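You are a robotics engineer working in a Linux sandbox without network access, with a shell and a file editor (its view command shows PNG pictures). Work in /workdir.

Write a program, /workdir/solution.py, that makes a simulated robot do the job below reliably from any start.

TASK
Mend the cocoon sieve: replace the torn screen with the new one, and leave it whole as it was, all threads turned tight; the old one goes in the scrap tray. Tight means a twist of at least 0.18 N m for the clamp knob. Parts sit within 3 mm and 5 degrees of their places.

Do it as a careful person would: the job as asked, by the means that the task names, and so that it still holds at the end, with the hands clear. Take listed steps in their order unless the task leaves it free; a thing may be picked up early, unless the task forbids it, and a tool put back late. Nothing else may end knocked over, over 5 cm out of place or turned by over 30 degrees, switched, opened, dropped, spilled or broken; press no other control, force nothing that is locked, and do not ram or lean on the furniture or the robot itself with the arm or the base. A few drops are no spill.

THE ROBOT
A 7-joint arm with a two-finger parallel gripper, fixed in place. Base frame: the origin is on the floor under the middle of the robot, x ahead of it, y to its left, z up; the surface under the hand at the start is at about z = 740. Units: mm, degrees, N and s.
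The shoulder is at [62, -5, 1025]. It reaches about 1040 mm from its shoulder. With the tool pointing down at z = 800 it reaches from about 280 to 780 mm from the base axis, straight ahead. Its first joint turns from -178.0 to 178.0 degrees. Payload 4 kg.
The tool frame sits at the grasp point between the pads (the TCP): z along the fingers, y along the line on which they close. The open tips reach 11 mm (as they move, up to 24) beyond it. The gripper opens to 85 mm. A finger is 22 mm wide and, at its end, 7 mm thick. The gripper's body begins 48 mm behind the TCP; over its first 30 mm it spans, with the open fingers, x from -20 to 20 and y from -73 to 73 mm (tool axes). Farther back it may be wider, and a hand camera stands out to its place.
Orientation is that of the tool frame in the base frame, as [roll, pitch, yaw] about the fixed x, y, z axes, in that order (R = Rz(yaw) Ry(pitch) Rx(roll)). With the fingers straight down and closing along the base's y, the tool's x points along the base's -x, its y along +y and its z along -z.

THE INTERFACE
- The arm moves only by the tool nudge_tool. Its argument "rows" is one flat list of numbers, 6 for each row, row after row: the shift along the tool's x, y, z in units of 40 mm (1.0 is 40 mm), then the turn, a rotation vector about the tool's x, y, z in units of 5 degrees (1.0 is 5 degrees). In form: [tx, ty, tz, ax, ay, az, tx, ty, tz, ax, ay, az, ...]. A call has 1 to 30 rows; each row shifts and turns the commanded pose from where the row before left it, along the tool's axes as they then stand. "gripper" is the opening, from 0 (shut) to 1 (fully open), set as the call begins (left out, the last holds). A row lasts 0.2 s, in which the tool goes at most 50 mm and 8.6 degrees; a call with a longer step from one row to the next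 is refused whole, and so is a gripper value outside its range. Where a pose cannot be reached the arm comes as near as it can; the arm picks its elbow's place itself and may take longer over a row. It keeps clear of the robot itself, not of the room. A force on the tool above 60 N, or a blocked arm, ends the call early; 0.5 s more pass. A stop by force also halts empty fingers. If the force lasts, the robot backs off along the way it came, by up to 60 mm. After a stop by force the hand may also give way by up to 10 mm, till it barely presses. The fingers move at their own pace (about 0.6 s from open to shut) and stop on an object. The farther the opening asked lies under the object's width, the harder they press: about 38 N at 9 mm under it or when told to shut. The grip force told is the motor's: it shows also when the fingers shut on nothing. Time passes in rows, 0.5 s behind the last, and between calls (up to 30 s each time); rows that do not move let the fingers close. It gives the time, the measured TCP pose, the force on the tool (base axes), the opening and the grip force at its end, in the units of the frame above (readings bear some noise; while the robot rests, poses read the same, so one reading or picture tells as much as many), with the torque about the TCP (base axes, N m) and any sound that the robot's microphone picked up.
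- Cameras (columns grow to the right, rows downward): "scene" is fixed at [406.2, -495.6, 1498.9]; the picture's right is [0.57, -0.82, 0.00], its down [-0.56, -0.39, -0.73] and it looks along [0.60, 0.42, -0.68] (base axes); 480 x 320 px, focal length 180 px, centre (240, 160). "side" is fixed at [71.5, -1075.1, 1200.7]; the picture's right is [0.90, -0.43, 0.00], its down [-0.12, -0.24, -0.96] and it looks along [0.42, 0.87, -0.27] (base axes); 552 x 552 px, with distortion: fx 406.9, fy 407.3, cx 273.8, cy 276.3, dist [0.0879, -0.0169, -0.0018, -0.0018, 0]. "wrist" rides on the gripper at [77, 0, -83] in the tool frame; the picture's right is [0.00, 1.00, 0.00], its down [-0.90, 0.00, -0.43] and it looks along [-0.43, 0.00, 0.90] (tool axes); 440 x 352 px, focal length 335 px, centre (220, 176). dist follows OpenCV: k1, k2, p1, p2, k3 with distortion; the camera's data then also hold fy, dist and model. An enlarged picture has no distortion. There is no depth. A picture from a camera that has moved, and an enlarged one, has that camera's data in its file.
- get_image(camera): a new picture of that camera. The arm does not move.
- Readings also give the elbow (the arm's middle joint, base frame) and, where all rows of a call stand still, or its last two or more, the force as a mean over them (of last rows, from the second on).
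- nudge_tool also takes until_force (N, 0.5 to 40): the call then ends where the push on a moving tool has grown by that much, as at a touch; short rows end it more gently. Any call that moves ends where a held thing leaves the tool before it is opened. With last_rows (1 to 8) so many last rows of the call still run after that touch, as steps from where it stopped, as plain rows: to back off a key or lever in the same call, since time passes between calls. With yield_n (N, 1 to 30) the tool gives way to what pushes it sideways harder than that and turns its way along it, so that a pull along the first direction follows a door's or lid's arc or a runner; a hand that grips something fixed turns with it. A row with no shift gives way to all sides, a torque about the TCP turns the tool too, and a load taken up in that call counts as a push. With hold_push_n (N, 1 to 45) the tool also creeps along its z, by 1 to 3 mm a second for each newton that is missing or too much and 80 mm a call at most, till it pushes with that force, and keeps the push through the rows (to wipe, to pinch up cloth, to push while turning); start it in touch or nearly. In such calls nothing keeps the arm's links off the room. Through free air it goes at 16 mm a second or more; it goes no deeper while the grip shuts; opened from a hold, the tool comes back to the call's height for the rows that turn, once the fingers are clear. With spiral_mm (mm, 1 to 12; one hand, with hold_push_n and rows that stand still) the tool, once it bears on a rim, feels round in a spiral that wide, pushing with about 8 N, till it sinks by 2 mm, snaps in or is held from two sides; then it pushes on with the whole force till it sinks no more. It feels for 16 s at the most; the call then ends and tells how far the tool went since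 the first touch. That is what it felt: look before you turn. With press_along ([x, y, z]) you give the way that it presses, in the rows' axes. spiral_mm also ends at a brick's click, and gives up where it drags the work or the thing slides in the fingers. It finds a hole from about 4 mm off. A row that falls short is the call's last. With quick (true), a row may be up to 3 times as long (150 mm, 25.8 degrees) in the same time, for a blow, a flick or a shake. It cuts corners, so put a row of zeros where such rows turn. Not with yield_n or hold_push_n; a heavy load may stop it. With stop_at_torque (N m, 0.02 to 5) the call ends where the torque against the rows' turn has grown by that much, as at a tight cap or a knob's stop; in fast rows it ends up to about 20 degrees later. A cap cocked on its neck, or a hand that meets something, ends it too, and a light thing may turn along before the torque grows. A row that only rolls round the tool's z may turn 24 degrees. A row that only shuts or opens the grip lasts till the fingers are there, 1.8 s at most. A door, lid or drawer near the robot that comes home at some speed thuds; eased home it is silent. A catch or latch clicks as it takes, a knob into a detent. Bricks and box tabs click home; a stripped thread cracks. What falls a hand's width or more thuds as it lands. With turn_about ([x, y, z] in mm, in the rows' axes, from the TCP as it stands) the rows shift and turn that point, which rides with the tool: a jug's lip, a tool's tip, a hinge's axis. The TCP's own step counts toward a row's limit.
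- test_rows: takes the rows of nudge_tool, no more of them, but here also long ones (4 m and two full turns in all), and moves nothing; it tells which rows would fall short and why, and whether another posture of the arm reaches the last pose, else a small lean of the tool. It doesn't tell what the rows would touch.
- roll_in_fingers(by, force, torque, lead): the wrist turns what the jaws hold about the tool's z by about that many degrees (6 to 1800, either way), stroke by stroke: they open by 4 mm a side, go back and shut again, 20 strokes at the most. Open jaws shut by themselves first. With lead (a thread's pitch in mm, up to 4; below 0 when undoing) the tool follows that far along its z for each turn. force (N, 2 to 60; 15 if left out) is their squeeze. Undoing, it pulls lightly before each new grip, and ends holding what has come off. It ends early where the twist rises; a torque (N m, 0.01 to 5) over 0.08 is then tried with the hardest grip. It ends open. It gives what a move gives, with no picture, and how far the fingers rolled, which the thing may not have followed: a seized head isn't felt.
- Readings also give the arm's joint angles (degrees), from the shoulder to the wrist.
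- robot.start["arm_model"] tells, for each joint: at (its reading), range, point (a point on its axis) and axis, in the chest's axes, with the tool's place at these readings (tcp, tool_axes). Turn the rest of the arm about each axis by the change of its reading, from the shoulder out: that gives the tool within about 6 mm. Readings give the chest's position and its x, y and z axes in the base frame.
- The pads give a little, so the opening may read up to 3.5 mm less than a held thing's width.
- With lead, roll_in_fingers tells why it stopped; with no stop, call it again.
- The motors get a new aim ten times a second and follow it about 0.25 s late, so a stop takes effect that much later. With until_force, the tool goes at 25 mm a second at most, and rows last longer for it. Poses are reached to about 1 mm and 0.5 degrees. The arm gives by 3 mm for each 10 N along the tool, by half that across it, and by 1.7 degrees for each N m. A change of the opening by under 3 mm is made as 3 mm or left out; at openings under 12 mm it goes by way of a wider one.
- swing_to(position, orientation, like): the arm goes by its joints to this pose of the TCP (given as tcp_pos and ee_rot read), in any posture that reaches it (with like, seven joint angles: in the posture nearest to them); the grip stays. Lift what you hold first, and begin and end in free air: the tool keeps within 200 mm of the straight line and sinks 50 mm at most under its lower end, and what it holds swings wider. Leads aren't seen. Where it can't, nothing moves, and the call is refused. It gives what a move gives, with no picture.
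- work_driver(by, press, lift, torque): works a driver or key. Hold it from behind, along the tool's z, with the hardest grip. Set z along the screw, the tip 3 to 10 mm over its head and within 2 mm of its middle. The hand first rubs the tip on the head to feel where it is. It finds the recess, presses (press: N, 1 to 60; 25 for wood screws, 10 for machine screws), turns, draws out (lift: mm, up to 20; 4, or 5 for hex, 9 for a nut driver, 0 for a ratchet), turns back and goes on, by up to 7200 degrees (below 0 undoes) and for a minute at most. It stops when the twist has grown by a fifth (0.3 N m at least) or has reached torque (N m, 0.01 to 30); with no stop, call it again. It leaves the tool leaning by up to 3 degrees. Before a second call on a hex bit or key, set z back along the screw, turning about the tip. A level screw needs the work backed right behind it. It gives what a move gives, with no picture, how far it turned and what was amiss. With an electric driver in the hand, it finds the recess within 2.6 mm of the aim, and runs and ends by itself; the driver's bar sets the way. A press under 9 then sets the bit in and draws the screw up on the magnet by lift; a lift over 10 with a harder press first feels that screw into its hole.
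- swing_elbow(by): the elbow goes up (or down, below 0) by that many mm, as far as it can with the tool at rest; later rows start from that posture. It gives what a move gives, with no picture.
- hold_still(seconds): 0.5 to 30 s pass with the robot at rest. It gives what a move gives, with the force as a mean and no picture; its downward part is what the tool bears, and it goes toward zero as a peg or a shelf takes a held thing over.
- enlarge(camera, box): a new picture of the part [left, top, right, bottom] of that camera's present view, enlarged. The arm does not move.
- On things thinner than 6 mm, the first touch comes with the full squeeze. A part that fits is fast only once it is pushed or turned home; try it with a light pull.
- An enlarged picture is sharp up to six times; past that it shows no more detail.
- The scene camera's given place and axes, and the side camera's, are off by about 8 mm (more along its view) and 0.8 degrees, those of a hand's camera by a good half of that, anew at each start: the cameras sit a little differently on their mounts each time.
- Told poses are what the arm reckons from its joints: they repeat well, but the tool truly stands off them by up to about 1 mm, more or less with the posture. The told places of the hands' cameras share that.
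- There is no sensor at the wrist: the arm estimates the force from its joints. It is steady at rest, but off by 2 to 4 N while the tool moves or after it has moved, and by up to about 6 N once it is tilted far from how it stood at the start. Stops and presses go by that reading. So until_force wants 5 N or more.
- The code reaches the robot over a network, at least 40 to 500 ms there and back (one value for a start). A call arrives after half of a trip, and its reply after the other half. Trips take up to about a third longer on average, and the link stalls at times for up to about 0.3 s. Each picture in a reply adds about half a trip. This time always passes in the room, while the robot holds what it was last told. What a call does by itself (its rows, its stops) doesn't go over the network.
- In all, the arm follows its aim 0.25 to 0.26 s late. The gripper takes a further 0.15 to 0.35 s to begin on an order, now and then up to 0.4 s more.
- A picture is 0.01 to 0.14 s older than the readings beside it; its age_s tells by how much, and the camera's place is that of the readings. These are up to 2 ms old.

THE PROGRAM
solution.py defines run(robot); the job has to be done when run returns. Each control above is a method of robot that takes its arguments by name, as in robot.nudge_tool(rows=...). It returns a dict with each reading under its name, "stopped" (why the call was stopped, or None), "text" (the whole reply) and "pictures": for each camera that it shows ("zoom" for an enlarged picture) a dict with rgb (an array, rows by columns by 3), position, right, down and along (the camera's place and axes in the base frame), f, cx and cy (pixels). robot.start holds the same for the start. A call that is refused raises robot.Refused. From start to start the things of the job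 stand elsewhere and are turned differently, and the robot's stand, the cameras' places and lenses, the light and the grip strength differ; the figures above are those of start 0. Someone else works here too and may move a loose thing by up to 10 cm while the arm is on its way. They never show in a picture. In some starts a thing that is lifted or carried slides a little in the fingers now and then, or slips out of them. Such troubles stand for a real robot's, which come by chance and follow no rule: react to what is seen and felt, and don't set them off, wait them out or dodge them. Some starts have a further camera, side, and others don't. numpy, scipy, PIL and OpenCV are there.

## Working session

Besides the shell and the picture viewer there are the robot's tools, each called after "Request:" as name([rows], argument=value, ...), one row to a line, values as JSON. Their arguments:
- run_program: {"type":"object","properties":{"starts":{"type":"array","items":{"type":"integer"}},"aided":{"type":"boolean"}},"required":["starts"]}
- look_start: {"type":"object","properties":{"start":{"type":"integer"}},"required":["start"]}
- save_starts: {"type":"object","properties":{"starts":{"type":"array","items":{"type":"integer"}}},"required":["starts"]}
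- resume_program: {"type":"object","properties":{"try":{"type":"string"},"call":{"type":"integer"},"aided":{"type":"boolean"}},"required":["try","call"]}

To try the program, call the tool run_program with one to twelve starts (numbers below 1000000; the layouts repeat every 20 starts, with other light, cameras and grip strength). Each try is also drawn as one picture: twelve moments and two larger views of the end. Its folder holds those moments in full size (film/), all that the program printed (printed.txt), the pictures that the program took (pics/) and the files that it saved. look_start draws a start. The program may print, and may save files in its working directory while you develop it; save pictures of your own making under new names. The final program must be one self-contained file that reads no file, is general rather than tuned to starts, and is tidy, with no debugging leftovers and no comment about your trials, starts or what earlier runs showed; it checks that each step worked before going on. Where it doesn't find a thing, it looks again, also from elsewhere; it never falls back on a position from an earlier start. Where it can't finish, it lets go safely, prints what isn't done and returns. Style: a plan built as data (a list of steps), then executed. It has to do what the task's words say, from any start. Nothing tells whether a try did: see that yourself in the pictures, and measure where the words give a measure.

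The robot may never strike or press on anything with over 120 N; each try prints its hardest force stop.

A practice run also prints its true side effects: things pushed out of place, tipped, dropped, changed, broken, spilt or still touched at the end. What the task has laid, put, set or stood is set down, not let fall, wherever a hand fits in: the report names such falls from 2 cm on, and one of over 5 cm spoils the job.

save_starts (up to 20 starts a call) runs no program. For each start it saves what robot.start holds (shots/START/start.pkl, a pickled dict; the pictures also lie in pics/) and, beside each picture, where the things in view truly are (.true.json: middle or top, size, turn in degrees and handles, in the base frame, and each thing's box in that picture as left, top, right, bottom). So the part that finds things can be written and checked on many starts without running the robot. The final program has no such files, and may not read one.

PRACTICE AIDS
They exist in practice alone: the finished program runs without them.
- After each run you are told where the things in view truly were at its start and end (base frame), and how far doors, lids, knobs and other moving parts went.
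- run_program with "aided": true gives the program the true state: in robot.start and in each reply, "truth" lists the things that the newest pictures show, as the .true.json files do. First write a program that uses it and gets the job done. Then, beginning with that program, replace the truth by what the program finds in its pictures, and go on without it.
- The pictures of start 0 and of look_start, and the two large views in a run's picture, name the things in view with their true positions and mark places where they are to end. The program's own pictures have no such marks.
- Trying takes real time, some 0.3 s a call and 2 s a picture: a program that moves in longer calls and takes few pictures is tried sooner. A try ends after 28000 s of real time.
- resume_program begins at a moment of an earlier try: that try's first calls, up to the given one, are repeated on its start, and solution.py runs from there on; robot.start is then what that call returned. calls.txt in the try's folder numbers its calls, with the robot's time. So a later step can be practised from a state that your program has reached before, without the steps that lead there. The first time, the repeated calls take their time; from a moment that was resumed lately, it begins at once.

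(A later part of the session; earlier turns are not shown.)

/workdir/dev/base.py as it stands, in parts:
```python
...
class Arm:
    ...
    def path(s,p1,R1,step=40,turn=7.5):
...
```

Request:
run_program(starts=[0,3,5,9,13,18], aided=true)

```text
start 0: the program ran to its end; ended at 48 s after 36 calls; force stops 0; side effects: sv fine is still touched; picture: runs/005_start0/film.png
truly, at the start (base frame, mm): sieve pan middle [373.0, 46.0, 809.0], turned -151.0 degrees; new screen middle [642.0, -361.0, 751.0], turned -86.0 degrees; green screen middle [373.0, 46.0, 817.0], turned -151.0 degrees; yellow screen middle [373.0, 46.0, 839.0], turned -151.0 degrees; clamp frame middle [373.0, 46.0, 858.0], turned -151.0 degrees; clamp knob middle [454.0, 92.0, 873.0], turned -151.0 degrees; clamp knob middle [292.0, 1.0, 873.0], turned -151.0 degrees; torn screen middle [373.0, 46.0, 795.0], turned -151.0 degrees; scrap tray top [626.0, 6.0, 744.0], turned -99.0 degrees
truly, at the end (base frame, mm): sieve pan middle [373.0, 46.0, 809.0], turned -151.0 degrees; new screen middle [642.0, -361.0, 800.0], turned -86.0 degrees; green screen middle [373.0, 46.0, 817.0], turned -151.0 degrees; yellow screen middle [373.0, 46.0, 839.0], turned -151.0 degrees; clamp frame middle [373.0, 46.0, 858.0], turned -151.0 degrees; clamp knob middle [454.0, 92.0, 873.0], turned -151.0 degrees; clamp knob middle [292.0, 1.0, 873.0], turned -151.0 degrees; torn screen middle [373.0, 46.0, 795.0], turned -151.0 degrees; scrap tray top [626.0, 6.0, 744.0], turned -99.0 degrees; cocoon sieve leaflet middle [872.0, -414.0, 873.0], turned -90.0 degrees; scrap tray middle [626.0, 6.0, 757.0], turned -99.0 degrees; small clay pot middle [785.0, -710.0, 768.0], turned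 -90.0 degrees
houlder); short by 8.0 mm and 3.0 degrees)']
go [ 639.6 -326.1  901. ] [180.   0.  94.] |t 29.5 [639.7, -325.8, 901.2] [-179.8, 0.1, 94.4] F [-0.3, -0.1, 0.3] M [0.05, -0.09, 0.01] w 85.2 0.0 J [-31.9, 57.7, -8.4, 40.1, 7.4, 82.6, 120.8] None []
go [ 639.6 -326.1  801. ] [180.   0.  94.] |t 31.1 [639.9, -326.6, 801.5] [179.8, -0.1, 93.8] F [-0.6, -0.5, 0.7] M [0.14, -0.12, -0.05] w 85.2 0.2 J [-32.6, 62.4, -8.5, 48.7, 7.8, 69.2, 119.7] None []
go [ 591.1 -364.6  821. ] [180.   0.  94.] |t 33.2 [591.1, -364.5, 820.6] [180.0, 0.0, 94.1] F [0.4, 0.4, 0.1] M [0.03, -0.03, -0.08] w 25.2 0.0 J [-38.2, 57.9, -9.1, 55.1, 8.3, 67.5, 124.3] None []
go [ 591.1 -364.6  776. ] [180.   0.  94.] |t 35.5 [590.7, -364.9, 775.6] [180.0, 0.0, 94.1] F [-0.4, 0.8, 1.3] M [0.05, -0.06, 0.04] w 25.6 0.0 J [-38.2, 61.0, -8.9, 57.0, 8.8, 62.6, 124.0] None ['mean force: [-0.5, 0.39, 1.35]']
go [ 591.1 -364.6  756. ] [180.   0.  94.] |t 37.9 [591.6, -365.0, 769.0] [179.7, 0.1, 94.2] F [-1.1, -1.3, 1.4] M [0.25, -0.17, 0.01] w 25.2 0.0 J [-38.3, 61.4, -9.0, 57.6, 8.9, 61.4, 123.9] stopped in row 8: the force on the tool changed by as much as was asked; the commanded pose now lies on the row's line, as far along as the tool got ["stopped in row 8: the force on the tool changed by as much as was asked; the commanded pose now lies on the row's line, as far along as the tool got"]
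go [ 591.6 -365.   773. ] [180.   0.  94.] |t 39.2 [591.5, -365.5, 772.7] [-179.6, -0.1, 93.7] F [-0.8, -0.6, 0.3] M [0.22, -0.21, -0.02] w 25.6 0.0 J [-38.1, 61.6, -8.8, 56.2, 8.8, 63.1, 123.5] None []
go [ 591.6 -365.   773. ] [180.   0.  94.] |t 40.8 [591.3, -364.8, 772.4] [179.8, 0.0, 94.2] F [0.2, 0.1, 0.1] M [0.11, 0.02, 0.08] w 8.1 37.9 J [-38.3, 61.2, -9.0, 57.4, 8.9, 61.8, 123.9] None []
hold_still {'seconds': 1} |t 42.6 [591.4, -364.8, 772.5] [179.8, 0.1, 94.2] F [0.0, 0.2, 0.2] M [0.1, 0.01, 0.1] w 8.1 37.6 J [-38.3, 61.2, -9.0, 57.4, 8.9, 61.8, 123.9] None ['mean force: [0.04, 0.2, 0.14]']
go [ 591.1 -364.6  821. ] [180.   0.  94.] |t 44.5 [590.8, -364.0, 821.4] [179.9, 0.1, 93.7] F [-0.6, -0.6, -1.1] M [0.09, -0.16, -0.01] w 8.1 38.3 J [-38.3, 57.6, -9.4, 55.6, 8.6, 67.2, 123.6] None ['mean force: [-0.81, -0.52, -1.12]']
   T new screen [642.0, -361.0, 800.0] -86.0 0 [789.0, 811.0]
hold_still {'seconds': 2} |t 47.6 [590.8, -364.0, 821.3] [179.9, 0.1, 93.7] F [-0.8, -0.5, -1.0] M [0.09, -0.19, -0.03] w 8.1 37.5 J [-38.3, 57.6, -9.4, 55.6, 8.6, 67.2, 123.6] None ['mean force: [-0.67, -0.56, -1.04]']

start 3: the program ran to its end; ended at 26 s after 15 calls; force stops 0; side effects: none; picture: runs/005_start3/film.png
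truly, at the start (base frame, mm): sieve pan middle [464.0, -22.0, 809.0], turned -177.0 degrees; new screen middle [698.0, -537.0, 751.0], turned -90.0 degrees; green screen middle [464.0, -22.0, 817.0], turned -177.0 degrees; yellow screen middle [464.0, -22.0, 839.0], turned -177.0 degrees; clamp frame middle [464.0, -22.0, 858.0], turned -177.0 degrees; clamp knob middle [557.0, -17.0, 873.0], turned -177.0 degrees; clamp knob middle [371.0, -27.0, 873.0], turned -177.0 degrees; torn screen middle [464.0, -22.0, 795.0], turned -177.0 degrees; scrap tray top [710.0, -4.0, 744.0], turned -86.0 degrees; scrap tray middle [710.0, -4.0, 757.0], turned -86.0 degrees
truly, at the end (base frame, mm): sieve pan middle [464.0, -22.0, 809.0], turned -177.0 degrees; new screen middle [698.0, -537.0, 751.0], turned -90.0 degrees; green screen middle [464.0, -22.0, 817.0], turned -177.0 degrees; yellow screen middle [464.0, -22.0, 839.0], turned -177.0 degrees; clamp frame middle [464.0, -22.0, 858.0], turned -177.0 degrees; clamp knob middle [557.0, -17.0, 873.0], turned -177.0 degrees; clamp knob middle [371.0, -27.0, 873.0], turned -177.0 degrees; torn screen middle [464.0, -22.0, 795.0], turned -177.0 degrees; scrap tray top [710.0, -4.0, 744.0], turned -86.0 degrees; scrap tray middle [710.0, -4.0, 757.0], turned -86.0 degrees
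go [ 357. -297. 1130.] [180. -10. 110.] |t 9.2 [356.6, -297.4, 1129.8] [180.0, -10.0, 110.0] F [-2.2, 0.9, 2.2] M [-0.34, -0.12, -0.21] w 85.2 0.0 J [-49.3, 21.8, -2.1, 64.8, -3.2, 102.7, 156.9] None []
go [ 473.6  -72.9 1130. ] [180. -10. 145.] |t 11.5 [473.9, -72.4, 1130.2] [-179.9, -10.1, 144.9] F [-2.1, 0.2, 0.1] M [-0.34, -0.37, -0.06] w 85.2 0.0 J [-22.6, 22.8, -16.5, 64.3, 1.7, 102.8, 152.0] None []
go [ 440.6  177.5 1130. ] [180. -10. 180.] |t 13.8 [440.9, 177.2, 1129.0] [-179.8, -10.0, 180.0] F [-0.6, 0.6, 2.5] M [-0.3, -0.26, -0.02] w 85.2 0.1 J [4.7, 24.4, -30.2, 64.2, 6.8, 102.8, 147.6] None []
go [ 440.6    4.1 1008. ] [180.    0.  131.9] |t 16.1 [441.3, 4.0, 1008.2] [179.8, -0.1, 131.8] F [-1.3, 1.4, 2.4] M [-0.25, -0.02, -0.09] w 85.2 0.0 J [-13.4, 13.2, -17.0, 99.4, 3.9, 67.9, 127.2] None []
go [ 490.1    1.4 1008. ] [180.    0.   41.9] |t 19.4 [489.8, 2.1, 1008.2] [-180.0, 0.1, 42.2] F [-2.0, -0.7, 1.6] M [-0.09, -0.29, -0.26] w 85.2 0.1 J [-1.0, 18.7, -1.6, 91.0, 0.7, 70.4, 41.4] None []
go [ 487.4  -48.1 1008. ] [180.    0.  -48.1] |t 22.9 [486.4, -47.9, 1008.6] [180.0, -0.2, -48.5] F [-1.2, 0.4, 2.9] M [-0.21, -0.01, -0.05] w 85.2 0.1 J [7.4, 18.5, 19.0, 91.9, -6.2, 70.4, -35.8] None []
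go [ 437.9  -45.4 1008. ] [-180.     0.  -138.1] |t 26.2 [438.9, -45.5, 1007.7] [179.9, 0.5, -138.1] F [-2.3, -0.7, 0.8] M [0.13, -0.17, -0.26] w 85.2 0.1 J [20.7, 13.2, 35.0, 100.9, -8.6, 68.3, -121.4] None []

start 5: the program ran to its end; ended at 19 s after 14 calls; force stops 0; side effects: none; picture: runs/005_start5/film.png
truly, at the start (base frame, mm): sieve pan middle [460.0, -119.0, 809.0], turned -172.0 degrees; new screen middle [693.0, -477.0, 751.0], turned -91.0 degrees; green screen middle [460.0, -119.0, 817.0], turned -172.0 degrees; yellow screen middle [460.0, -119.0, 839.0], turned -172.0 degrees; clamp frame middle [460.0, -119.0, 858.0], turned -172.0 degrees; clamp knob middle [552.0, -107.0, 873.0], turned -172.0 degrees; clamp knob middle [368.0, -132.0, 873.0], turned -172.0 degrees; torn screen middle [460.0, -119.0, 795.0], turned -172.0 degrees; scrap tray top [683.0, -14.0, 744.0], turned -89.0 degrees; scrap tray middle [683.0, -14.0, 757.0], turned -89.0 degrees
truly, at the end (base frame, mm): sieve pan middle [460.0, -119.0, 809.0], turned -172.0 degrees; new screen middle [693.0, -477.0, 751.0], turned -91.0 degrees; green screen middle [460.0, -119.0, 817.0], turned -172.0 degrees; yellow screen middle [460.0, -119.0, 839.0], turned -172.0 degrees; clamp frame middle [460.0, -119.0, 858.0], turned -172.0 degrees; clamp knob middle [552.0, -107.0, 873.0], turned -172.0 degrees; clamp knob middle [368.0, -132.0, 873.0], turned -172.0 degrees; torn screen middle [460.0, -119.0, 795.0], turned -172.0 degrees; scrap tray top [683.0, -14.0, 744.0], turned -89.0 degrees; scrap tray middle [683.0, -14.0, 757.0], turned -89.0 degrees
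go [ 440.6  177.5 1130. ] [180. -10. 180.] |t 1.4 [440.7, 176.8, 1129.5] [179.8, -10.0, 180.0] F [-1.0, -1.3, 1.1] M [0.22, -0.23, 0.01] w 85.1 0.0 J [-9.1, 32.1, -61.6, 63.7, 20.9, 105.6, 134.7] None []
go [ 473.6  -72.9 1130. ] [180. -10. 145.] |t 3.8 [473.9, -73.2, 1131.3] [180.0, -9.8, 145.1] F [-2.6, 0.2, -0.5] M [-0.06, -0.41, 0.03] w 85.1 0.0 J [-41.2, 29.6, -53.8, 63.4, 17.1, 104.8, 138.3] None []
go [ 357. -297. 1130.] [180. -10. 110.] |t 6.2 [357.0, -296.5, 1131.0] [-179.9, -9.9, 109.7] F [-2.4, -0.5, 0.2] M [-0.02, -0.23, 0.02] w 85.1 0.0 J [-72.8, 27.3, -45.5, 63.8, 13.1, 103.8, 141.4] None []
go [ 443.3  -88.2 1008. ] [180.    0.  118.4] |t 8.6 [442.5, -87.0, 1007.6] [-179.9, 0.0, 118.6] F [-3.0, -2.6, 1.1] M [0.32, -0.41, 0.17] w 85.1 0.0 J [-50.1, 20.9, -50.7, 96.6, 17.0, 70.7, 114.1] None []
go [ 490.8 -102.3 1008. ] [180.    0.   28.4] |t 12.1 [490.5, -102.9, 1008.0] [-180.0, -0.1, 28.3] F [-3.9, -0.4, -0.3] M [-0.14, -0.6, 0.14] w 85.1 0.1 J [-32.0, 22.5, -26.5, 88.1, 10.3, 71.7, 32.3] None []
go [ 476.7 -149.8 1008. ] [180.    0.  -61.6] |t 15.3 [476.7, -149.8, 1007.9] [-179.9, 0.1, -61.4] F [-0.7, 0.9, -0.4] M [-0.1, -0.14, 0.27] w 85.1 0.1 J [-24.9, 20.5, -6.9, 88.5, 2.4, 71.1, -43.7] None []
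go [ 429.2 -135.7 1008. ] [-180.     0.  -151.6] |t 18.8 [429.1, -134.9, 1007.6] [-179.9, 0.0, -151.5] F [-0.1, -1.8, 0.3] M [0.38, 0.05, 0.05] w 85.1 0.0 J [-11.8, 13.7, 10.6, 98.2, -2.6, 68.3, -128.5] None []

start 9: the program ran to its end; ended at 22 s after 14 calls; force stops 0; side effects: none; picture: runs/005_start9/film.png
truly, at the start (base frame, mm): sieve pan middle [438.0, 37.0, 809.0], turned -144.0 degrees; new screen middle [724.0, -408.0, 751.0], turned -93.0 degrees; green screen middle [438.0, 37.0, 817.0], turned -144.0 degrees; yellow screen middle [438.0, 37.0, 839.0], turned -144.0 degrees; clamp frame middle [438.0, 37.0, 858.0], turned -144.0 degrees; clamp knob middle [513.0, 92.0, 873.0], turned -144.0 degrees; clamp knob middle [363.0, -18.0, 873.0], turned -144.0 degrees; torn screen middle [438.0, 37.0, 795.0], turned -144.0 degrees; scrap tray top [710.0, 148.0, 744.0], turned -86.0 degrees
truly, at the end (base frame, mm): sieve pan middle [438.0, 37.0, 809.0], turned -144.0 degrees; new screen middle [724.0, -408.0, 751.0], turned -93.0 degrees; green screen middle [438.0, 37.0, 817.0], turned -144.0 degrees; yellow screen middle [438.0, 37.0, 839.0], turned -144.0 degrees; clamp frame middle [438.0, 37.0, 858.0], turned -144.0 degrees; clamp knob middle [513.0, 92.0, 873.0], turned -144.0 degrees; clamp knob middle [363.0, -18.0, 873.0], turned -144.0 degrees; torn screen middle [438.0, 37.0, 795.0], turned -144.0 degrees; scrap tray top [710.0, 148.0, 744.0], turned -86.0 degrees; scrap tray middle [710.0, 148.0, 757.0], turned -86.0 degrees
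go [ 440.6  177.5 1130. ] [180. -10. 180.] |t 2.2 [440.6, 177.1, 1130.0] [-180.0, -10.0, -179.9] F [0.5, -1.5, 1.2] M [0.32, 0.21, -0.04] w 85.2 0.0 J [28.6, 21.5, 10.8, 65.3, -7.2, 103.0, 160.9] None []
go [ 473.6  -72.9 1130. ] [180. -10. 145.] |t 4.6 [472.7, -73.6, 1130.2] [179.9, -10.0, 145.1] F [0.6, -0.8, 1.1] M [0.17, 0.18, -0.02] w 85.2 0.0 J [2.6, 22.1, 26.0, 65.8, -12.2, 103.8, 165.7] None []
go [ 357. -297. 1130.] [180. -10. 110.] |t 7.1 [355.7, -296.1, 1130.0] [180.0, -10.1, 109.5] F [-0.9, 0.0, 2.8] M [0.05, 0.06, 0.2] w 85.2 0.1 J [-26.9, 23.1, 35.5, 66.1, -15.2, 104.6, 168.2] None []
go [ 411.    59.2 1008. ] [180.    0.  140.6] |t 10.3 [410.0, 60.1, 1007.2] [-179.8, 0.2, 141.1] F [0.0, -1.2, 2.1] M [0.05, 0.15, 0.14] w 85.2 0.0 J [16.4, 8.9, 7.7, 104.3, -1.0, 66.8, 132.7] None []
go [ 460.2   64.  1008. ] [180.    0.   50.6] |t 14.1 [460.7, 63.2, 1008.4] [-179.6, 0.0, 50.6] F [-0.1, 0.1, 0.7] M [0.01, 0.21, -0.06] w 85.2 0.1 J [25.6, 15.9, 22.2, 95.9, -6.6, 69.8, 48.8] None []
go [ 465.    14.8 1008. ] [180.    0.  -39.4] |t 17.7 [464.1, 14.7, 1008.0] [-179.7, -0.2, -39.5] F [1.2, 0.6, 0.2] M [-0.02, 0.55, 0.04] w 85.2 0.1 J [34.6, 17.5, 43.5, 97.3, -12.9, 70.0, -27.5] None []
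go [ 415.8   10.  1008. ] [-180.     0.  -129.4] |t 21.2 [416.4, 9.9, 1008.5] [-179.7, -0.2, -129.3] F [1.2, -0.6, 1.1] M [0.13, 0.48, 0.0] w 85.2 0.0 J [54.9, 14.6, 66.4, 105.4, -13.9, 69.1, -113.5] None []

start 13: the program ran to its end; ended at 30 s after 15 calls; force stops 0; side effects: none; picture: runs/005_start13/film.png
truly, at the start (base frame, mm): sieve pan middle [339.0, 55.0, 809.0], turned -139.0 degrees; new screen middle [699.0, -376.0, 751.0], turned -93.0 degrees; green screen middle [339.0, 55.0, 817.0], turned -139.0 degrees; yellow screen middle [339.0, 55.0, 839.0], turned -139.0 degrees; clamp frame middle [339.0, 55.0, 858.0], turned -139.0 degrees; clamp knob middle [410.0, 116.0, 873.0], turned -139.0 degrees; clamp knob middle [269.0, -5.0, 873.0], turned -139.0 degrees; torn screen middle [339.0, 55.0, 795.0], turned -139.0 degrees; scrap tray top [614.0, -7.0, 744.0], turned -82.0 degrees; scrap tray middle [614.0, -7.0, 757.0], turned -82.0 degrees
truly, at the end (base frame, mm): sieve pan middle [339.0, 55.0, 809.0], turned -139.0 degrees; new screen middle [699.0, -376.0, 751.0], turned -93.0 degrees; green screen middle [339.0, 55.0, 817.0], turned -139.0 degrees; yellow screen middle [339.0, 55.0, 839.0], turned -139.0 degrees; clamp frame middle [339.0, 55.0, 858.0], turned -139.0 degrees; clamp knob middle [410.0, 116.0, 873.0], turned -139.0 degrees; clamp knob middle [269.0, -5.0, 873.0], turned -139.0 degrees; torn screen middle [339.0, 55.0, 795.0], turned -139.0 degrees; scrap tray top [614.0, -7.0, 744.0], turned -82.0 degrees; scrap tray middle [614.0, -7.0, 757.0], turned -82.0 degrees
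go [ 357. -297. 1130.] [180. -10. 110.] |t 9.4 [356.4, -297.1, 1130.4] [180.0, -9.9, 109.9] F [0.9, -0.6, -0.7] M [0.15, 0.06, -0.03] w 85.1 0.0 J [-55.2, 22.2, -12.0, 64.7, 0.1, 102.5, 153.6] None []
go [ 473.6  -72.9 1130. ] [180. -10. 145.] |t 12.2 [473.7, -72.1, 1129.6] [-179.8, -9.9, 144.9] F [0.5, -0.9, -0.4] M [0.17, -0.04, 0.0] w 85.1 0.0 J [-27.6, 23.7, -25.4, 64.3, 5.0, 102.6, 149.0] None []
go [ 440.6  177.5 1130. ] [180. -10. 180.] |t 14.9 [439.5, 177.0, 1132.1] [180.0, -9.9, -179.9] F [0.6, 0.2, 0.0] M [0.04, -0.01, 0.0] w 85.1 0.0 J [0.8, 25.6, -37.8, 63.8, 9.7, 103.5, 144.9] None []
go [ 309.9   74.5 1008. ] [-180.     0.   146.2] |t 17.5 [310.4, 74.7, 1007.7] [179.7, 0.0, 146.2] F [0.3, 0.9, -0.8] M [-0.2, -0.09, -0.02] w 85.1 0.1 J [-17.2, -3.4, -31.0, 116.9, -2.1, 65.8, 133.3] None []
go [ 358.5   84.1 1008. ] [180.    0.   56.2] |t 21.4 [358.9, 83.7, 1007.3] [180.0, 0.3, 56.2] F [-0.1, -0.3, 0.6] M [0.02, -0.11, -0.04] w 85.1 0.0 J [-12.4, 4.8, -30.1, 109.8, 2.8, 66.3, 37.5] None []
go [ 368.1   35.5 1008. ] [180.    0.  -33.8] |t 25.4 [367.4, 35.6, 1007.3] [-179.6, 0.2, -33.9] F [1.4, 0.2, 0.1] M [-0.14, 0.12, -0.1] w 85.1 0.1 J [-12.3, 3.7, -19.3, 110.5, 0.9, 65.9, -41.2] None []
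go [ 319.5   25.9 1008. ] [-180.     0.  -123.8] |t 29.2 [319.9, 26.3, 1008.3] [-179.7, -0.2, -124.0] F [0.8, -0.1, -1.6] M [0.03, -0.02, -0.05] w 85.1 0.1 J [-12.3, -3.3, -17.0, 117.0, -0.7, 66.2, -128.4] None []

start 18: the program ran to its end; ended at 18 s after 14 calls; force stops 0; side effects: none; picture: runs/005_start18/film.png
truly, at the start (base frame, mm): sieve pan middle [386.0, -256.0, 809.0], turned -128.0 degrees; new screen middle [718.0, -476.0, 751.0], turned -83.0 degrees; green screen middle [386.0, -256.0, 817.0], turned -128.0 degrees; yellow screen middle [386.0, -256.0, 839.0], turned -128.0 degrees; clamp frame middle [386.0, -256.0, 858.0], turned -128.0 degrees; clamp knob middle [443.0, -182.0, 873.0], turned -128.0 degrees; clamp knob middle [329.0, -330.0, 873.0], turned -128.0 degrees; torn screen middle [386.0, -256.0, 795.0], turned -128.0 degrees; scrap tray top [686.0, 3.0, 744.0], turned -106.0 degrees; scrap tray middle [686.0, 3.0, 757.0], turned -106.0 degrees
truly, at the end (base frame, mm): sieve pan middle [386.0, -256.0, 809.0], turned -128.0 degrees; new screen middle [718.0, -476.0, 751.0], turned -83.0 degrees; green screen middle [386.0, -256.0, 817.0], turned -128.0 degrees; yellow screen middle [386.0, -256.0, 839.0], turned -128.0 degrees; clamp frame middle [386.0, -256.0, 858.0], turned -128.0 degrees; clamp knob middle [443.0, -182.0, 873.0], turned -128.0 degrees; clamp knob middle [329.0, -330.0, 873.0], turned -128.0 degrees; torn screen middle [386.0, -256.0, 795.0], turned -128.0 degrees; scrap tray top [686.0, 3.0, 744.0], turned -106.0 degrees
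go [ 440.6  177.5 1130. ] [180. -10. 180.] |t 1.4 [440.2, 177.7, 1129.7] [179.9, -9.8, -180.0] F [1.3, 0.5, 0.9] M [0.02, 0.05, 0.08] w 85.1 0.2 J [-7.7, 30.5, -57.5, 63.9, 18.8, 104.8, 136.5] None []
go [ 473.6  -72.9 1130. ] [180. -10. 145.] |t 3.8 [474.7, -73.8, 1130.3] [-179.7, -10.0, 144.8] F [1.6, -2.2, 2.2] M [0.33, 0.13, -0.04] w 85.1 0.0 J [-38.8, 28.5, -48.6, 63.2, 14.9, 104.5, 140.1] None []
go [ 357. -297. 1130.] [180. -10. 110.] |t 6.0 [356.5, -296.4, 1129.7] [179.9, -10.1, 110.0] F [0.1, -0.1, 2.7] M [0.02, 0.04, -0.01] w 85.1 0.1 J [-70.4, 26.2, -40.1, 64.0, 10.5, 103.3, 143.9] None []
go [ 381.8 -221.3 1008. ] [180.    0.   96.9] |t 7.7 [381.5, -221.1, 1008.5] [-179.9, 0.1, 96.7] F [1.0, -0.2, 4.9] M [0.13, -0.01, -0.13] w 85.1 0.1 J [-63.8, 17.3, -38.2, 97.2, 11.5, 69.4, 119.5] None []
go [ 420.7 -251.8 1008. ] [180.    0.    6.9] |t 10.9 [420.9, -252.0, 1007.9] [-179.8, 0.1, 7.1] F [1.4, -1.3, 1.4] M [0.23, 0.25, 0.06] w 85.1 0.0 J [-47.1, 21.2, -17.0, 88.5, 6.3, 71.4, 36.3] None []
go [ 390.2 -290.7 1008. ] [-180.     0.   -83.1] |t 14.3 [389.8, -290.8, 1007.6] [-179.9, 0.0, -83.2] F [1.3, -1.6, 2.5] M [0.31, 0.25, 0.01] w 85.1 0.0 J [-40.1, 19.8, 2.1, 89.4, -0.8, 70.8, -40.9] None []
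go [ 351.3 -260.2 1008. ] [-180.     0.  -173.1] |t 17.6 [351.6, -259.6, 1007.9] [180.0, 0.1, -173.1] F [1.1, -1.0, 2.6] M [0.24, -0.16, 0.03] w 85.1 0.0 J [-28.3, 13.5, 17.1, 98.7, -4.3, 68.4, -126.5] None []
```

```bash
cd /workdir; ls -l --time-style=full-iso runs/*/film.png; cat runs/005_start0/printed.txt | cut -c1-250 | sed 's/None \[\]//'
```

```text
-rw-r--r-- 1 agent agent 1113648 1970-01-01 00:00:00.000000000 +0000 runs/002_start0/film.png
-rw-r--r-- 1 agent agent 1464169 1970-01-01 00:00:00.000000000 +0000 runs/003_start0/film.png
-rw-r--r-- 1 agent agent 1541061 1970-01-01 00:00:00.000000000 +0000 runs/004_start0/film.png
-rw-r--r-- 1 agent agent 1353461 1970-01-01 00:00:00.000000000 +0000 runs/005_start0/film.png
-rw-r--r-- 1 agent agent 1168692 1970-01-01 00:00:00.000000000 +0000 runs/005_start13/film.png
-rw-r--r-- 1 agent agent 1180729 1970-01-01 00:00:00.000000000 +0000 runs/005_start18/film.png
-rw-r--r-- 1 agent agent 1160698 1970-01-01 00:00:00.000000000 +0000 runs/005_start3/film.png
-rw-r--r-- 1 agent agent 1220968 1970-01-01 00:00:00.000000000 +0000 runs/005_start5/film.png
-rw-r--r-- 1 agent agent 1244734 1970-01-01 00:00:00.000000000 +0000 runs/005_start9/film.png
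go [ 440.6  177.5 1130. ] [180. -10. 180.] |t 1.4 [440.6, 176.6, 1130.3] [-179.9, -9.9, -179.9] F [-0.5, 0.8, 1.1] M [-0.05, -0.13, -0.02] w 85.2 0.1 J [14.6, 22.3, -12.4, 64.5, 0.4, 102.6, 153.7] 
go [ 473.6  -72.9 1130. ] [180. -10. 145.] |t 4.0 [473.4, -72.8, 1129.5] [-179.9, -10.3, 144.7] F [-0.3, -0.2, 1.0] M [0.11, -0.12, 0.08] w 85.2 0.0 J [-11.7, 21.8, 2.1, 64.7, -4.6, 103.0, 157.8] 
go [ 357. -297. 1130.] [180. -10. 110.] |t 6.7 [357.1, -297.2, 1129.2] [179.8, -10.0, 110.1] F [-0.6, -0.2, 0.5] M [0.15, -0.22, -0.13] w 85.2 0.0 J [-39.2, 21.6, 14.5, 65.5, -8.5, 102.9, 162.0] 
go [ 344.9   66.9 1008. ] [180.    0.  143.4] |t 9.8 [344.5, 68.2, 1008.0] [-179.7, 0.0, 143.4] F [-0.3, 0.6, 0.6] M [0.0, -0.22, -0.07] w 85.2 0.0 J [-2.0, 1.4, -15.8, 112.6, 0.7, 66.2, 129.4] 
go [ 393.9   74.1 1008. ] [180.    0.   53.4] |t 13.5 [393.4, 72.8, 1008.1] [-180.0, -0.1, 53.4] F [0.6, -0.6, 0.3] M [0.23, -0.01, 0.01] w 85.2 0.2 J [3.1, 7.5, -10.2, 105.9, 1.4, 66.6, 39.7] 
go [ 401.1   25.1 1008. ] [180.    0.  -36.6] |t 17.1 [401.6, 25.0, 1007.7] [-179.8, 0.2, -36.7] F [-0.7, 0.9, -0.3] M [-0.09, -0.09, 0.05] w 85.2 0.0 J [4.8, 7.3, 1.2, 106.1, -0.5, 66.6, -40.1] 
go [ 352.1   17.9 1008. ] [-180.     0.  -126.6] |t 20.6 [352.1, 17.9, 1007.7] [-179.6, 0.1, -126.6] F [0.5, 0.8, 1.0] M [-0.07, -0.03, 0.08] w 85.2 0.2 J [8.8, 0.3, 5.4, 113.7, 0.2, 65.5, -130.1] 
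go [ 642. -361. 1001.] [180.   0.  94.] |t 27.6 [636.4, -355.1, 999.9] [-179.9, 0.0, 90.4] F [-1.1, 0.5, 0.6] M [-0.07, -0.29, 0.01] w 85.2 0.1 J [-31.8, 67.0, -13.7, 1.1, 13.6, 112.0, 122.0] None ['out of reach, approached as far as the arm can: row
go [ 639.6 -326.1  901. ] [180.   0.  94.] |t 29.5 [639.7, -325.8, 901.2] [-179.8, 0.1, 94.4] F [-0.3, -0.1, 0.3] M [0.05, -0.09, 0.01] w 85.2 0.0 J [-31.9, 57.7, -8.4, 40.1, 7.4, 82.6, 120.8] 
go [ 639.6 -326.1  801. ] [180.   0.  94.] |t 31.1 [639.9, -326.6, 801.5] [179.8, -0.1, 93.8] F [-0.6, -0.5, 0.7] M [0.14, -0.12, -0.05] w 85.2 0.2 J [-32.6, 62.4, -8.5, 48.7, 7.8, 69.2, 119.7] 
go [ 591.1 -364.6  821. ] [180.   0.  94.] |t 33.2 [591.1, -364.5, 820.6] [180.0, 0.0, 94.1] F [0.4, 0.4, 0.1] M [0.03, -0.03, -0.08] w 25.2 0.0 J [-38.2, 57.9, -9.1, 55.1, 8.3, 67.5, 124.3] 
go [ 591.1 -364.6  776. ] [180.   0.  94.] |t 35.5 [590.7, -364.9, 775.6] [180.0, 0.0, 94.1] F [-0.4, 0.8, 1.3] M [0.05, -0.06, 0.04] w 25.6 0.0 J [-38.2, 61.0, -8.9, 57.0, 8.8, 62.6, 124.0] None ['mean force: [-0.5, 0.39, 1.35]']
go [ 591.1 -364.6  756. ] [180.   0.  94.] |t 37.9 [591.6, -365.0, 769.0] [179.7, 0.1, 94.2] F [-1.1, -1.3, 1.4] M [0.25, -0.17, 0.01] w 25.2 0.0 J [-38.3, 61.4, -9.0, 57.6, 8.9, 61.4, 123.9] stopped in row 8: the force on the tool changed by as much
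go [ 591.6 -365.   773. ] [180.   0.  94.] |t 39.2 [591.5, -365.5, 772.7] [-179.6, -0.1, 93.7] F [-0.8, -0.6, 0.3] M [0.22, -0.21, -0.02] w 25.6 0.0 J [-38.1, 61.6, -8.8, 56.2, 8.8, 63.1, 123.5] 
go [ 591.6 -365.   773. ] [180.   0.  94.] |t 40.8 [591.3, -364.8, 772.4] [179.8, 0.0, 94.2] F [0.2, 0.1, 0.1] M [0.11, 0.02, 0.08] w 8.1 37.9 J [-38.3, 61.2, -9.0, 57.4, 8.9, 61.8, 123.9] 
hold_still {'seconds': 1} |t 42.6 [591.4, -364.8, 772.5] [179.8, 0.1, 94.2] F [0.0, 0.2, 0.2] M [0.1, 0.01, 0.1] w 8.1 37.6 J [-38.3, 61.2, -9.0, 57.4, 8.9, 61.8, 123.9] None ['mean force: [0.04, 0.2, 0.14]']
go [ 591.1 -364.6  821. ] [180.   0.  94.] |t 44.5 [590.8, -364.0, 821.4] [179.9, 0.1, 93.7] F [-0.6, -0.6, -1.1] M [0.09, -0.16, -0.01] w 8.1 38.3 J [-38.3, 57.6, -9.4, 55.6, 8.6, 67.2, 123.6] None ['mean force: [-0.81, -0.52, -1.12]']
   T new screen [642.0, -361.0, 800.0] -86.0 0 [789.0, 811.0]
hold_still {'seconds': 2} |t 47.6 [590.8, -364.0, 821.3] [179.9, 0.1, 93.7] F [-0.8, -0.5, -1.0] M [0.09, -0.19, -0.03] w 8.1 37.5 J [-38.3, 57.6, -9.4, 55.6, 8.6, 67.2, 123.6] None ['mean force: [-0.67, -0.56, -1.04]']
```

```bash
cd /workdir; cat > dev/show.py <<'E'
import sys,pickle,numpy as np,cv2
def sheet(ims,cols,out,scale=1):
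    H=max(i.shape[0] for i in ims);W=max(i.shape[1] for i in ims)
    ims=[cv2.copyMakeBorder(i,0,H-i.shape[0],0,W-i.shape[1],cv2.BORDER_CONSTANT) for i in ims]
    while len(ims)%cols: ims.append(ims[0]*0)
    m=np.vstack([np.hstack(ims[i:i+cols]) for i in range(0,len(ims),cols)])
    if scale!=1: m=cv2.resize(m,None,fx=scale,fy=scale,interpolation=cv2.INTER_AREA if scale<1 else cv2.INTER_CUBIC)
    cv2.imwrite(out,m)
def label(im,t):
    im=np.ascontiguousarray(im); cv2.putText(im,t,(3,14),0,0.5,(0,255,255),1); return im
if __name__=='__main__':
    S=pickle.load(open(sys.argv[1]+'/shots.pkl','rb'))
    idx=eval(sys.argv[2]) if len(sys.argv)>2 else range(len(S))
    sheet([label(S[i]['pic']['rgb'][...,::-1].copy(),f"{i} {S[i]['tag']}") for i in idx],int(sys.argv[3]) if len(sys.argv)>3 else 4,'/workdir/v.png',float(sys.argv[4]) if len(sys.argv)>4 else 1)
E
ls runs/005_start0; python3 dev/show.py runs/005_start0
```

```text
calls.txt
film
film.png
pics
printed.txt
shots.pkl
solution.py
```

View /workdir/v.png

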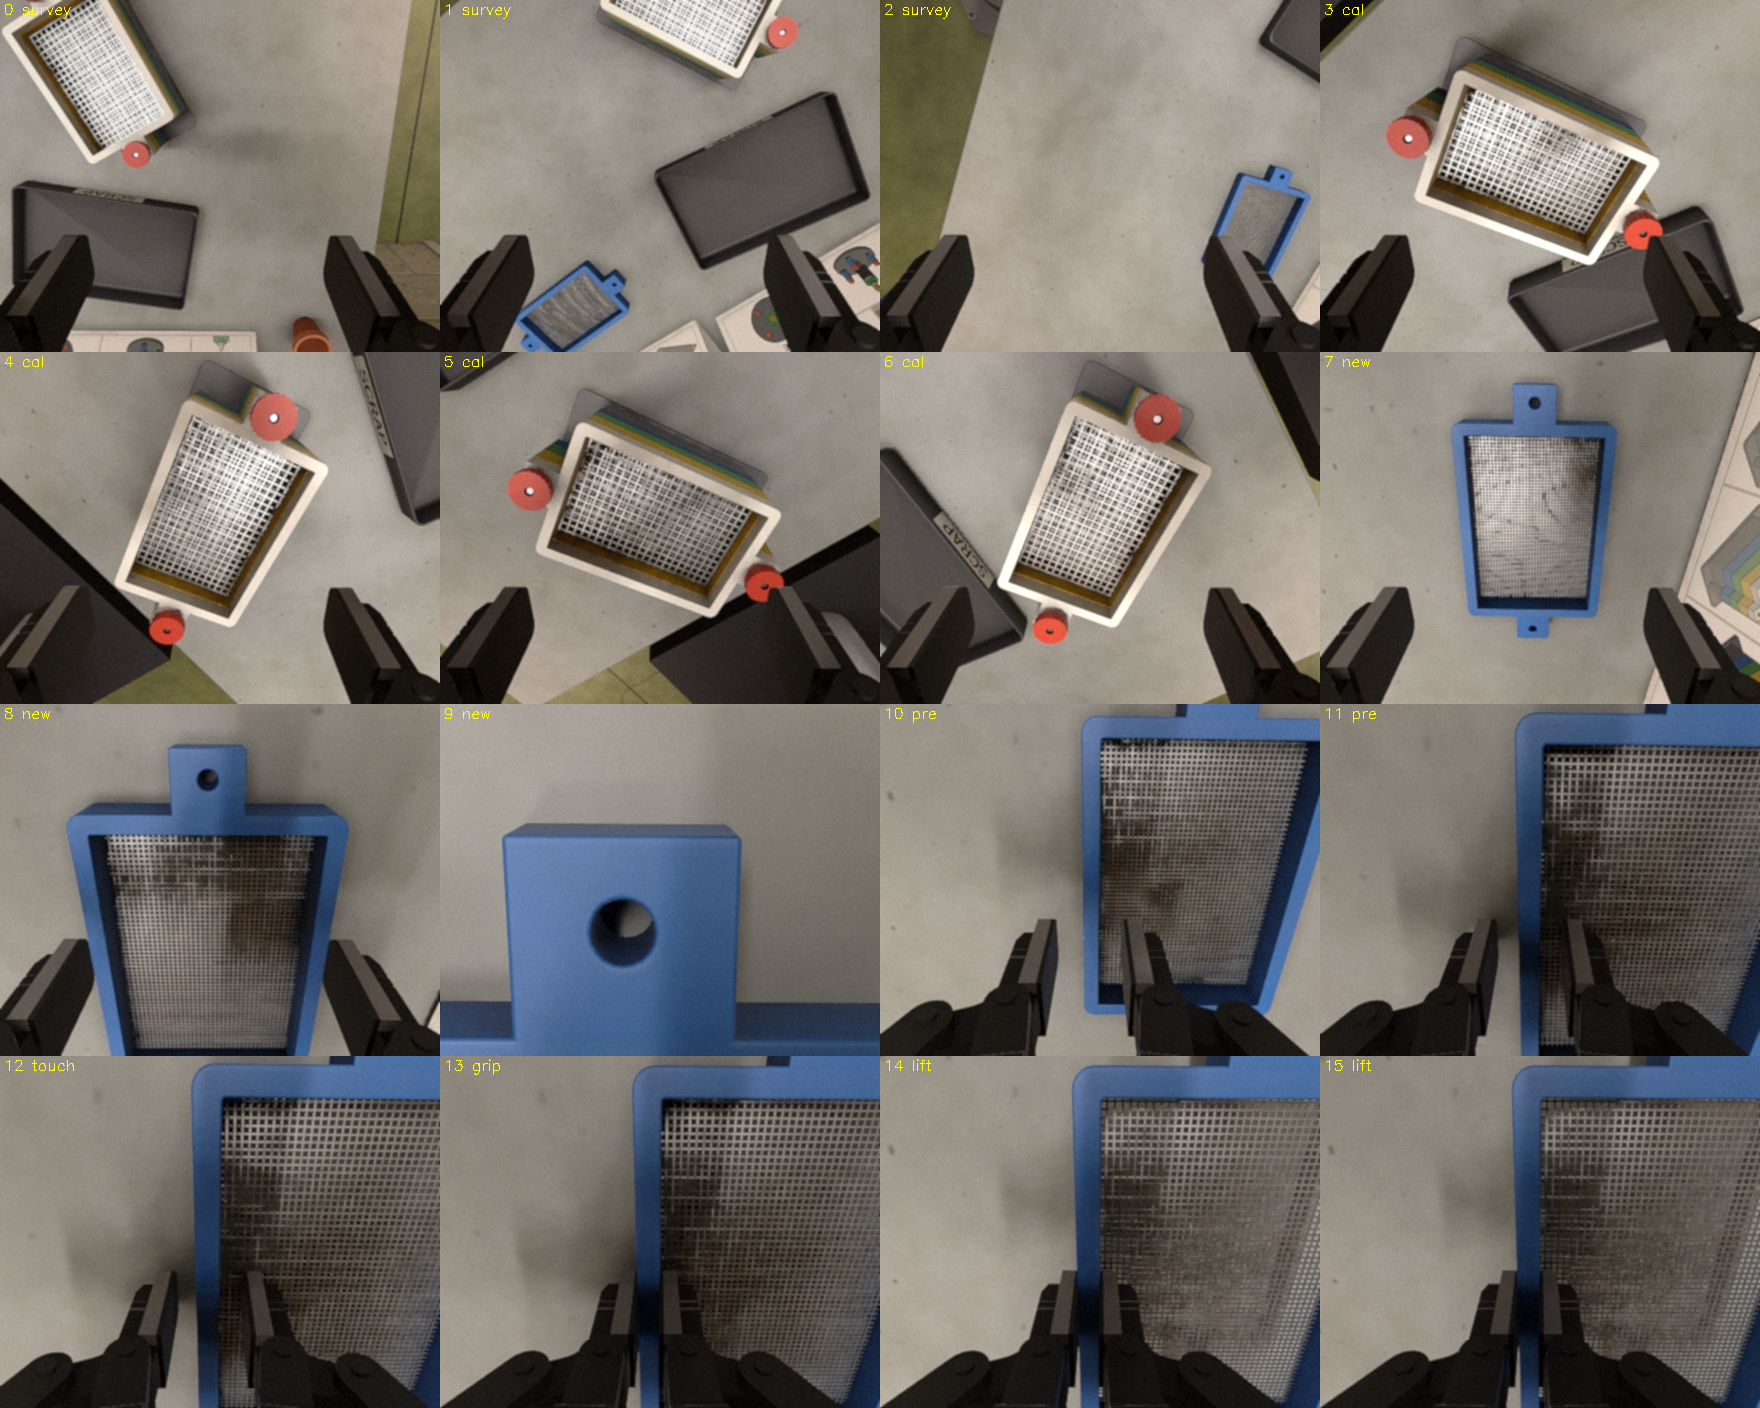

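```bash
cd /workdir; ls runs/004_start0/pics | tail -6; python3 - <<'E'
import sys,glob,cv2; sys.path.insert(0,'dev')
from show import *
f=sorted(glob.glob('runs/004_start0/pics/*.png'))[-2:]
ims=[cv2.imread(x) for x in f]
ims[0]=cv2.resize(ims[0][120:330,130:330],None,fx=2.6,fy=2.6,interpolation=cv2.INTER_CUBIC)
sheet(ims,2,'v.png')
E
```

```text
075_scene.json
075_scene.png
076_wrist.json
076_wrist.png
077_zoom.json
077_zoom.png
```

View /workdir/v.png

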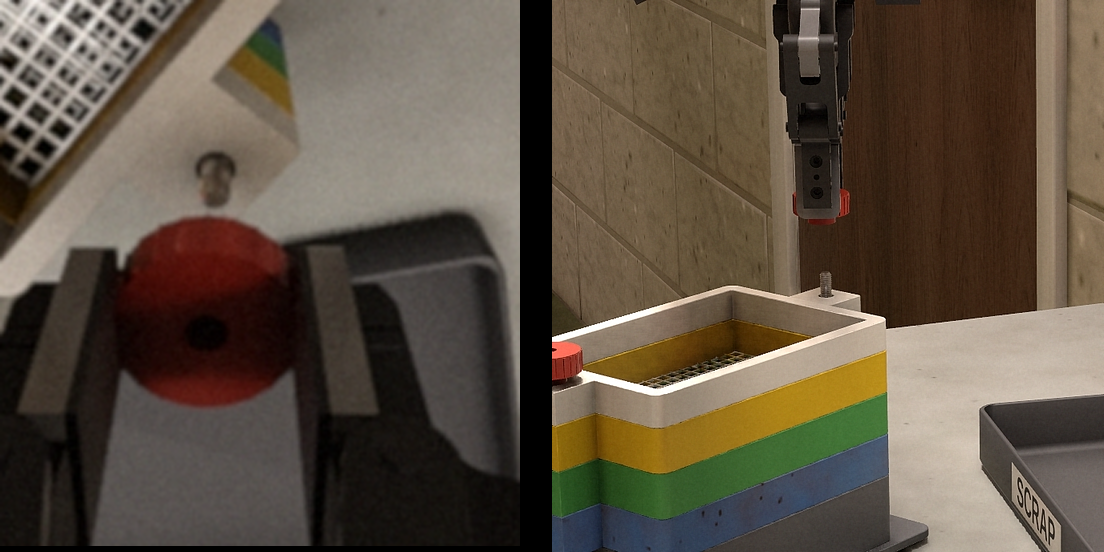

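```bash
cd /workdir; cat > dev/geo1.py <<'E'
import pickle,glob,numpy as np,cv2,sys
sys.path.insert(0,'dev')
from scipy.spatial.transform import Rotation as Rot
from show import *
M=[]
for f in glob.glob('runs/005_*/shots.pkl'):
    for s in pickle.load(open(f,'rb')):
        p,R=s['pose'];c=s['pic']
        Rc=np.c_[c['right'],c['down'],c['along']]
        M.append(np.r_[R.T@(c['position']-p),(R.T@Rc).ravel()])
M=np.array(M);print(M.mean(0).round(4),M.std(0).round(4))
S=pickle.load(open('runs/005_start0/shots.pkl','rb'))
def ortho(s,c,yaw,z,res=0.25,L=115,W=65):
    u,v=np.meshgrid(np.arange(-L,L,res),np.arange(W,-W,-res))
    a=np.radians(yaw);P=np.stack([c[0]+u*np.cos(a)-v*np.sin(a),c[1]+u*np.sin(a)+v*np.cos(a),u*0+z],-1)-s['pic']['position']
    p=s['pic'];d=P@p['along']
    im=cv2.remap(p['rgb'],(p['cx']-.5+p['f']*(P@p['right'])/d).astype('f4'),(p['cy']-.5+p['f']*(P@p['down'])/d).astype('f4'),cv2.INTER_CUBIC)
    im=im[...,::-1].copy()
    for x in range(-110,111,10): cv2.line(im,(int((x+L)/res),0),(int((x+L)/res),12 if x else 30),(0,0,255))
    return im
sheet([ortho(S[7],(642,-361),-86,762),ortho(S[8],(642,-361),-86,762),ortho(S[4],(373,46),-151,866),ortho(S[5],(373,46),-151,866)],2,'v.png')
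E
python3 dev/geo1.py
```

```text
[ 7.69289e+01 -6.48000e-02 -8.25802e+01  3.00000e-04 -9.02700e-01
 -4.30300e-01  1.00000e+00  3.00000e-04  2.00000e-04 -1.00000e-04
 -4.30300e-01  9.02700e-01] [0.3681 0.3335 0.27   0.0009 0.0004 0.0008 0.     0.0011 0.0009 0.001
 0.0008 0.0004]
```

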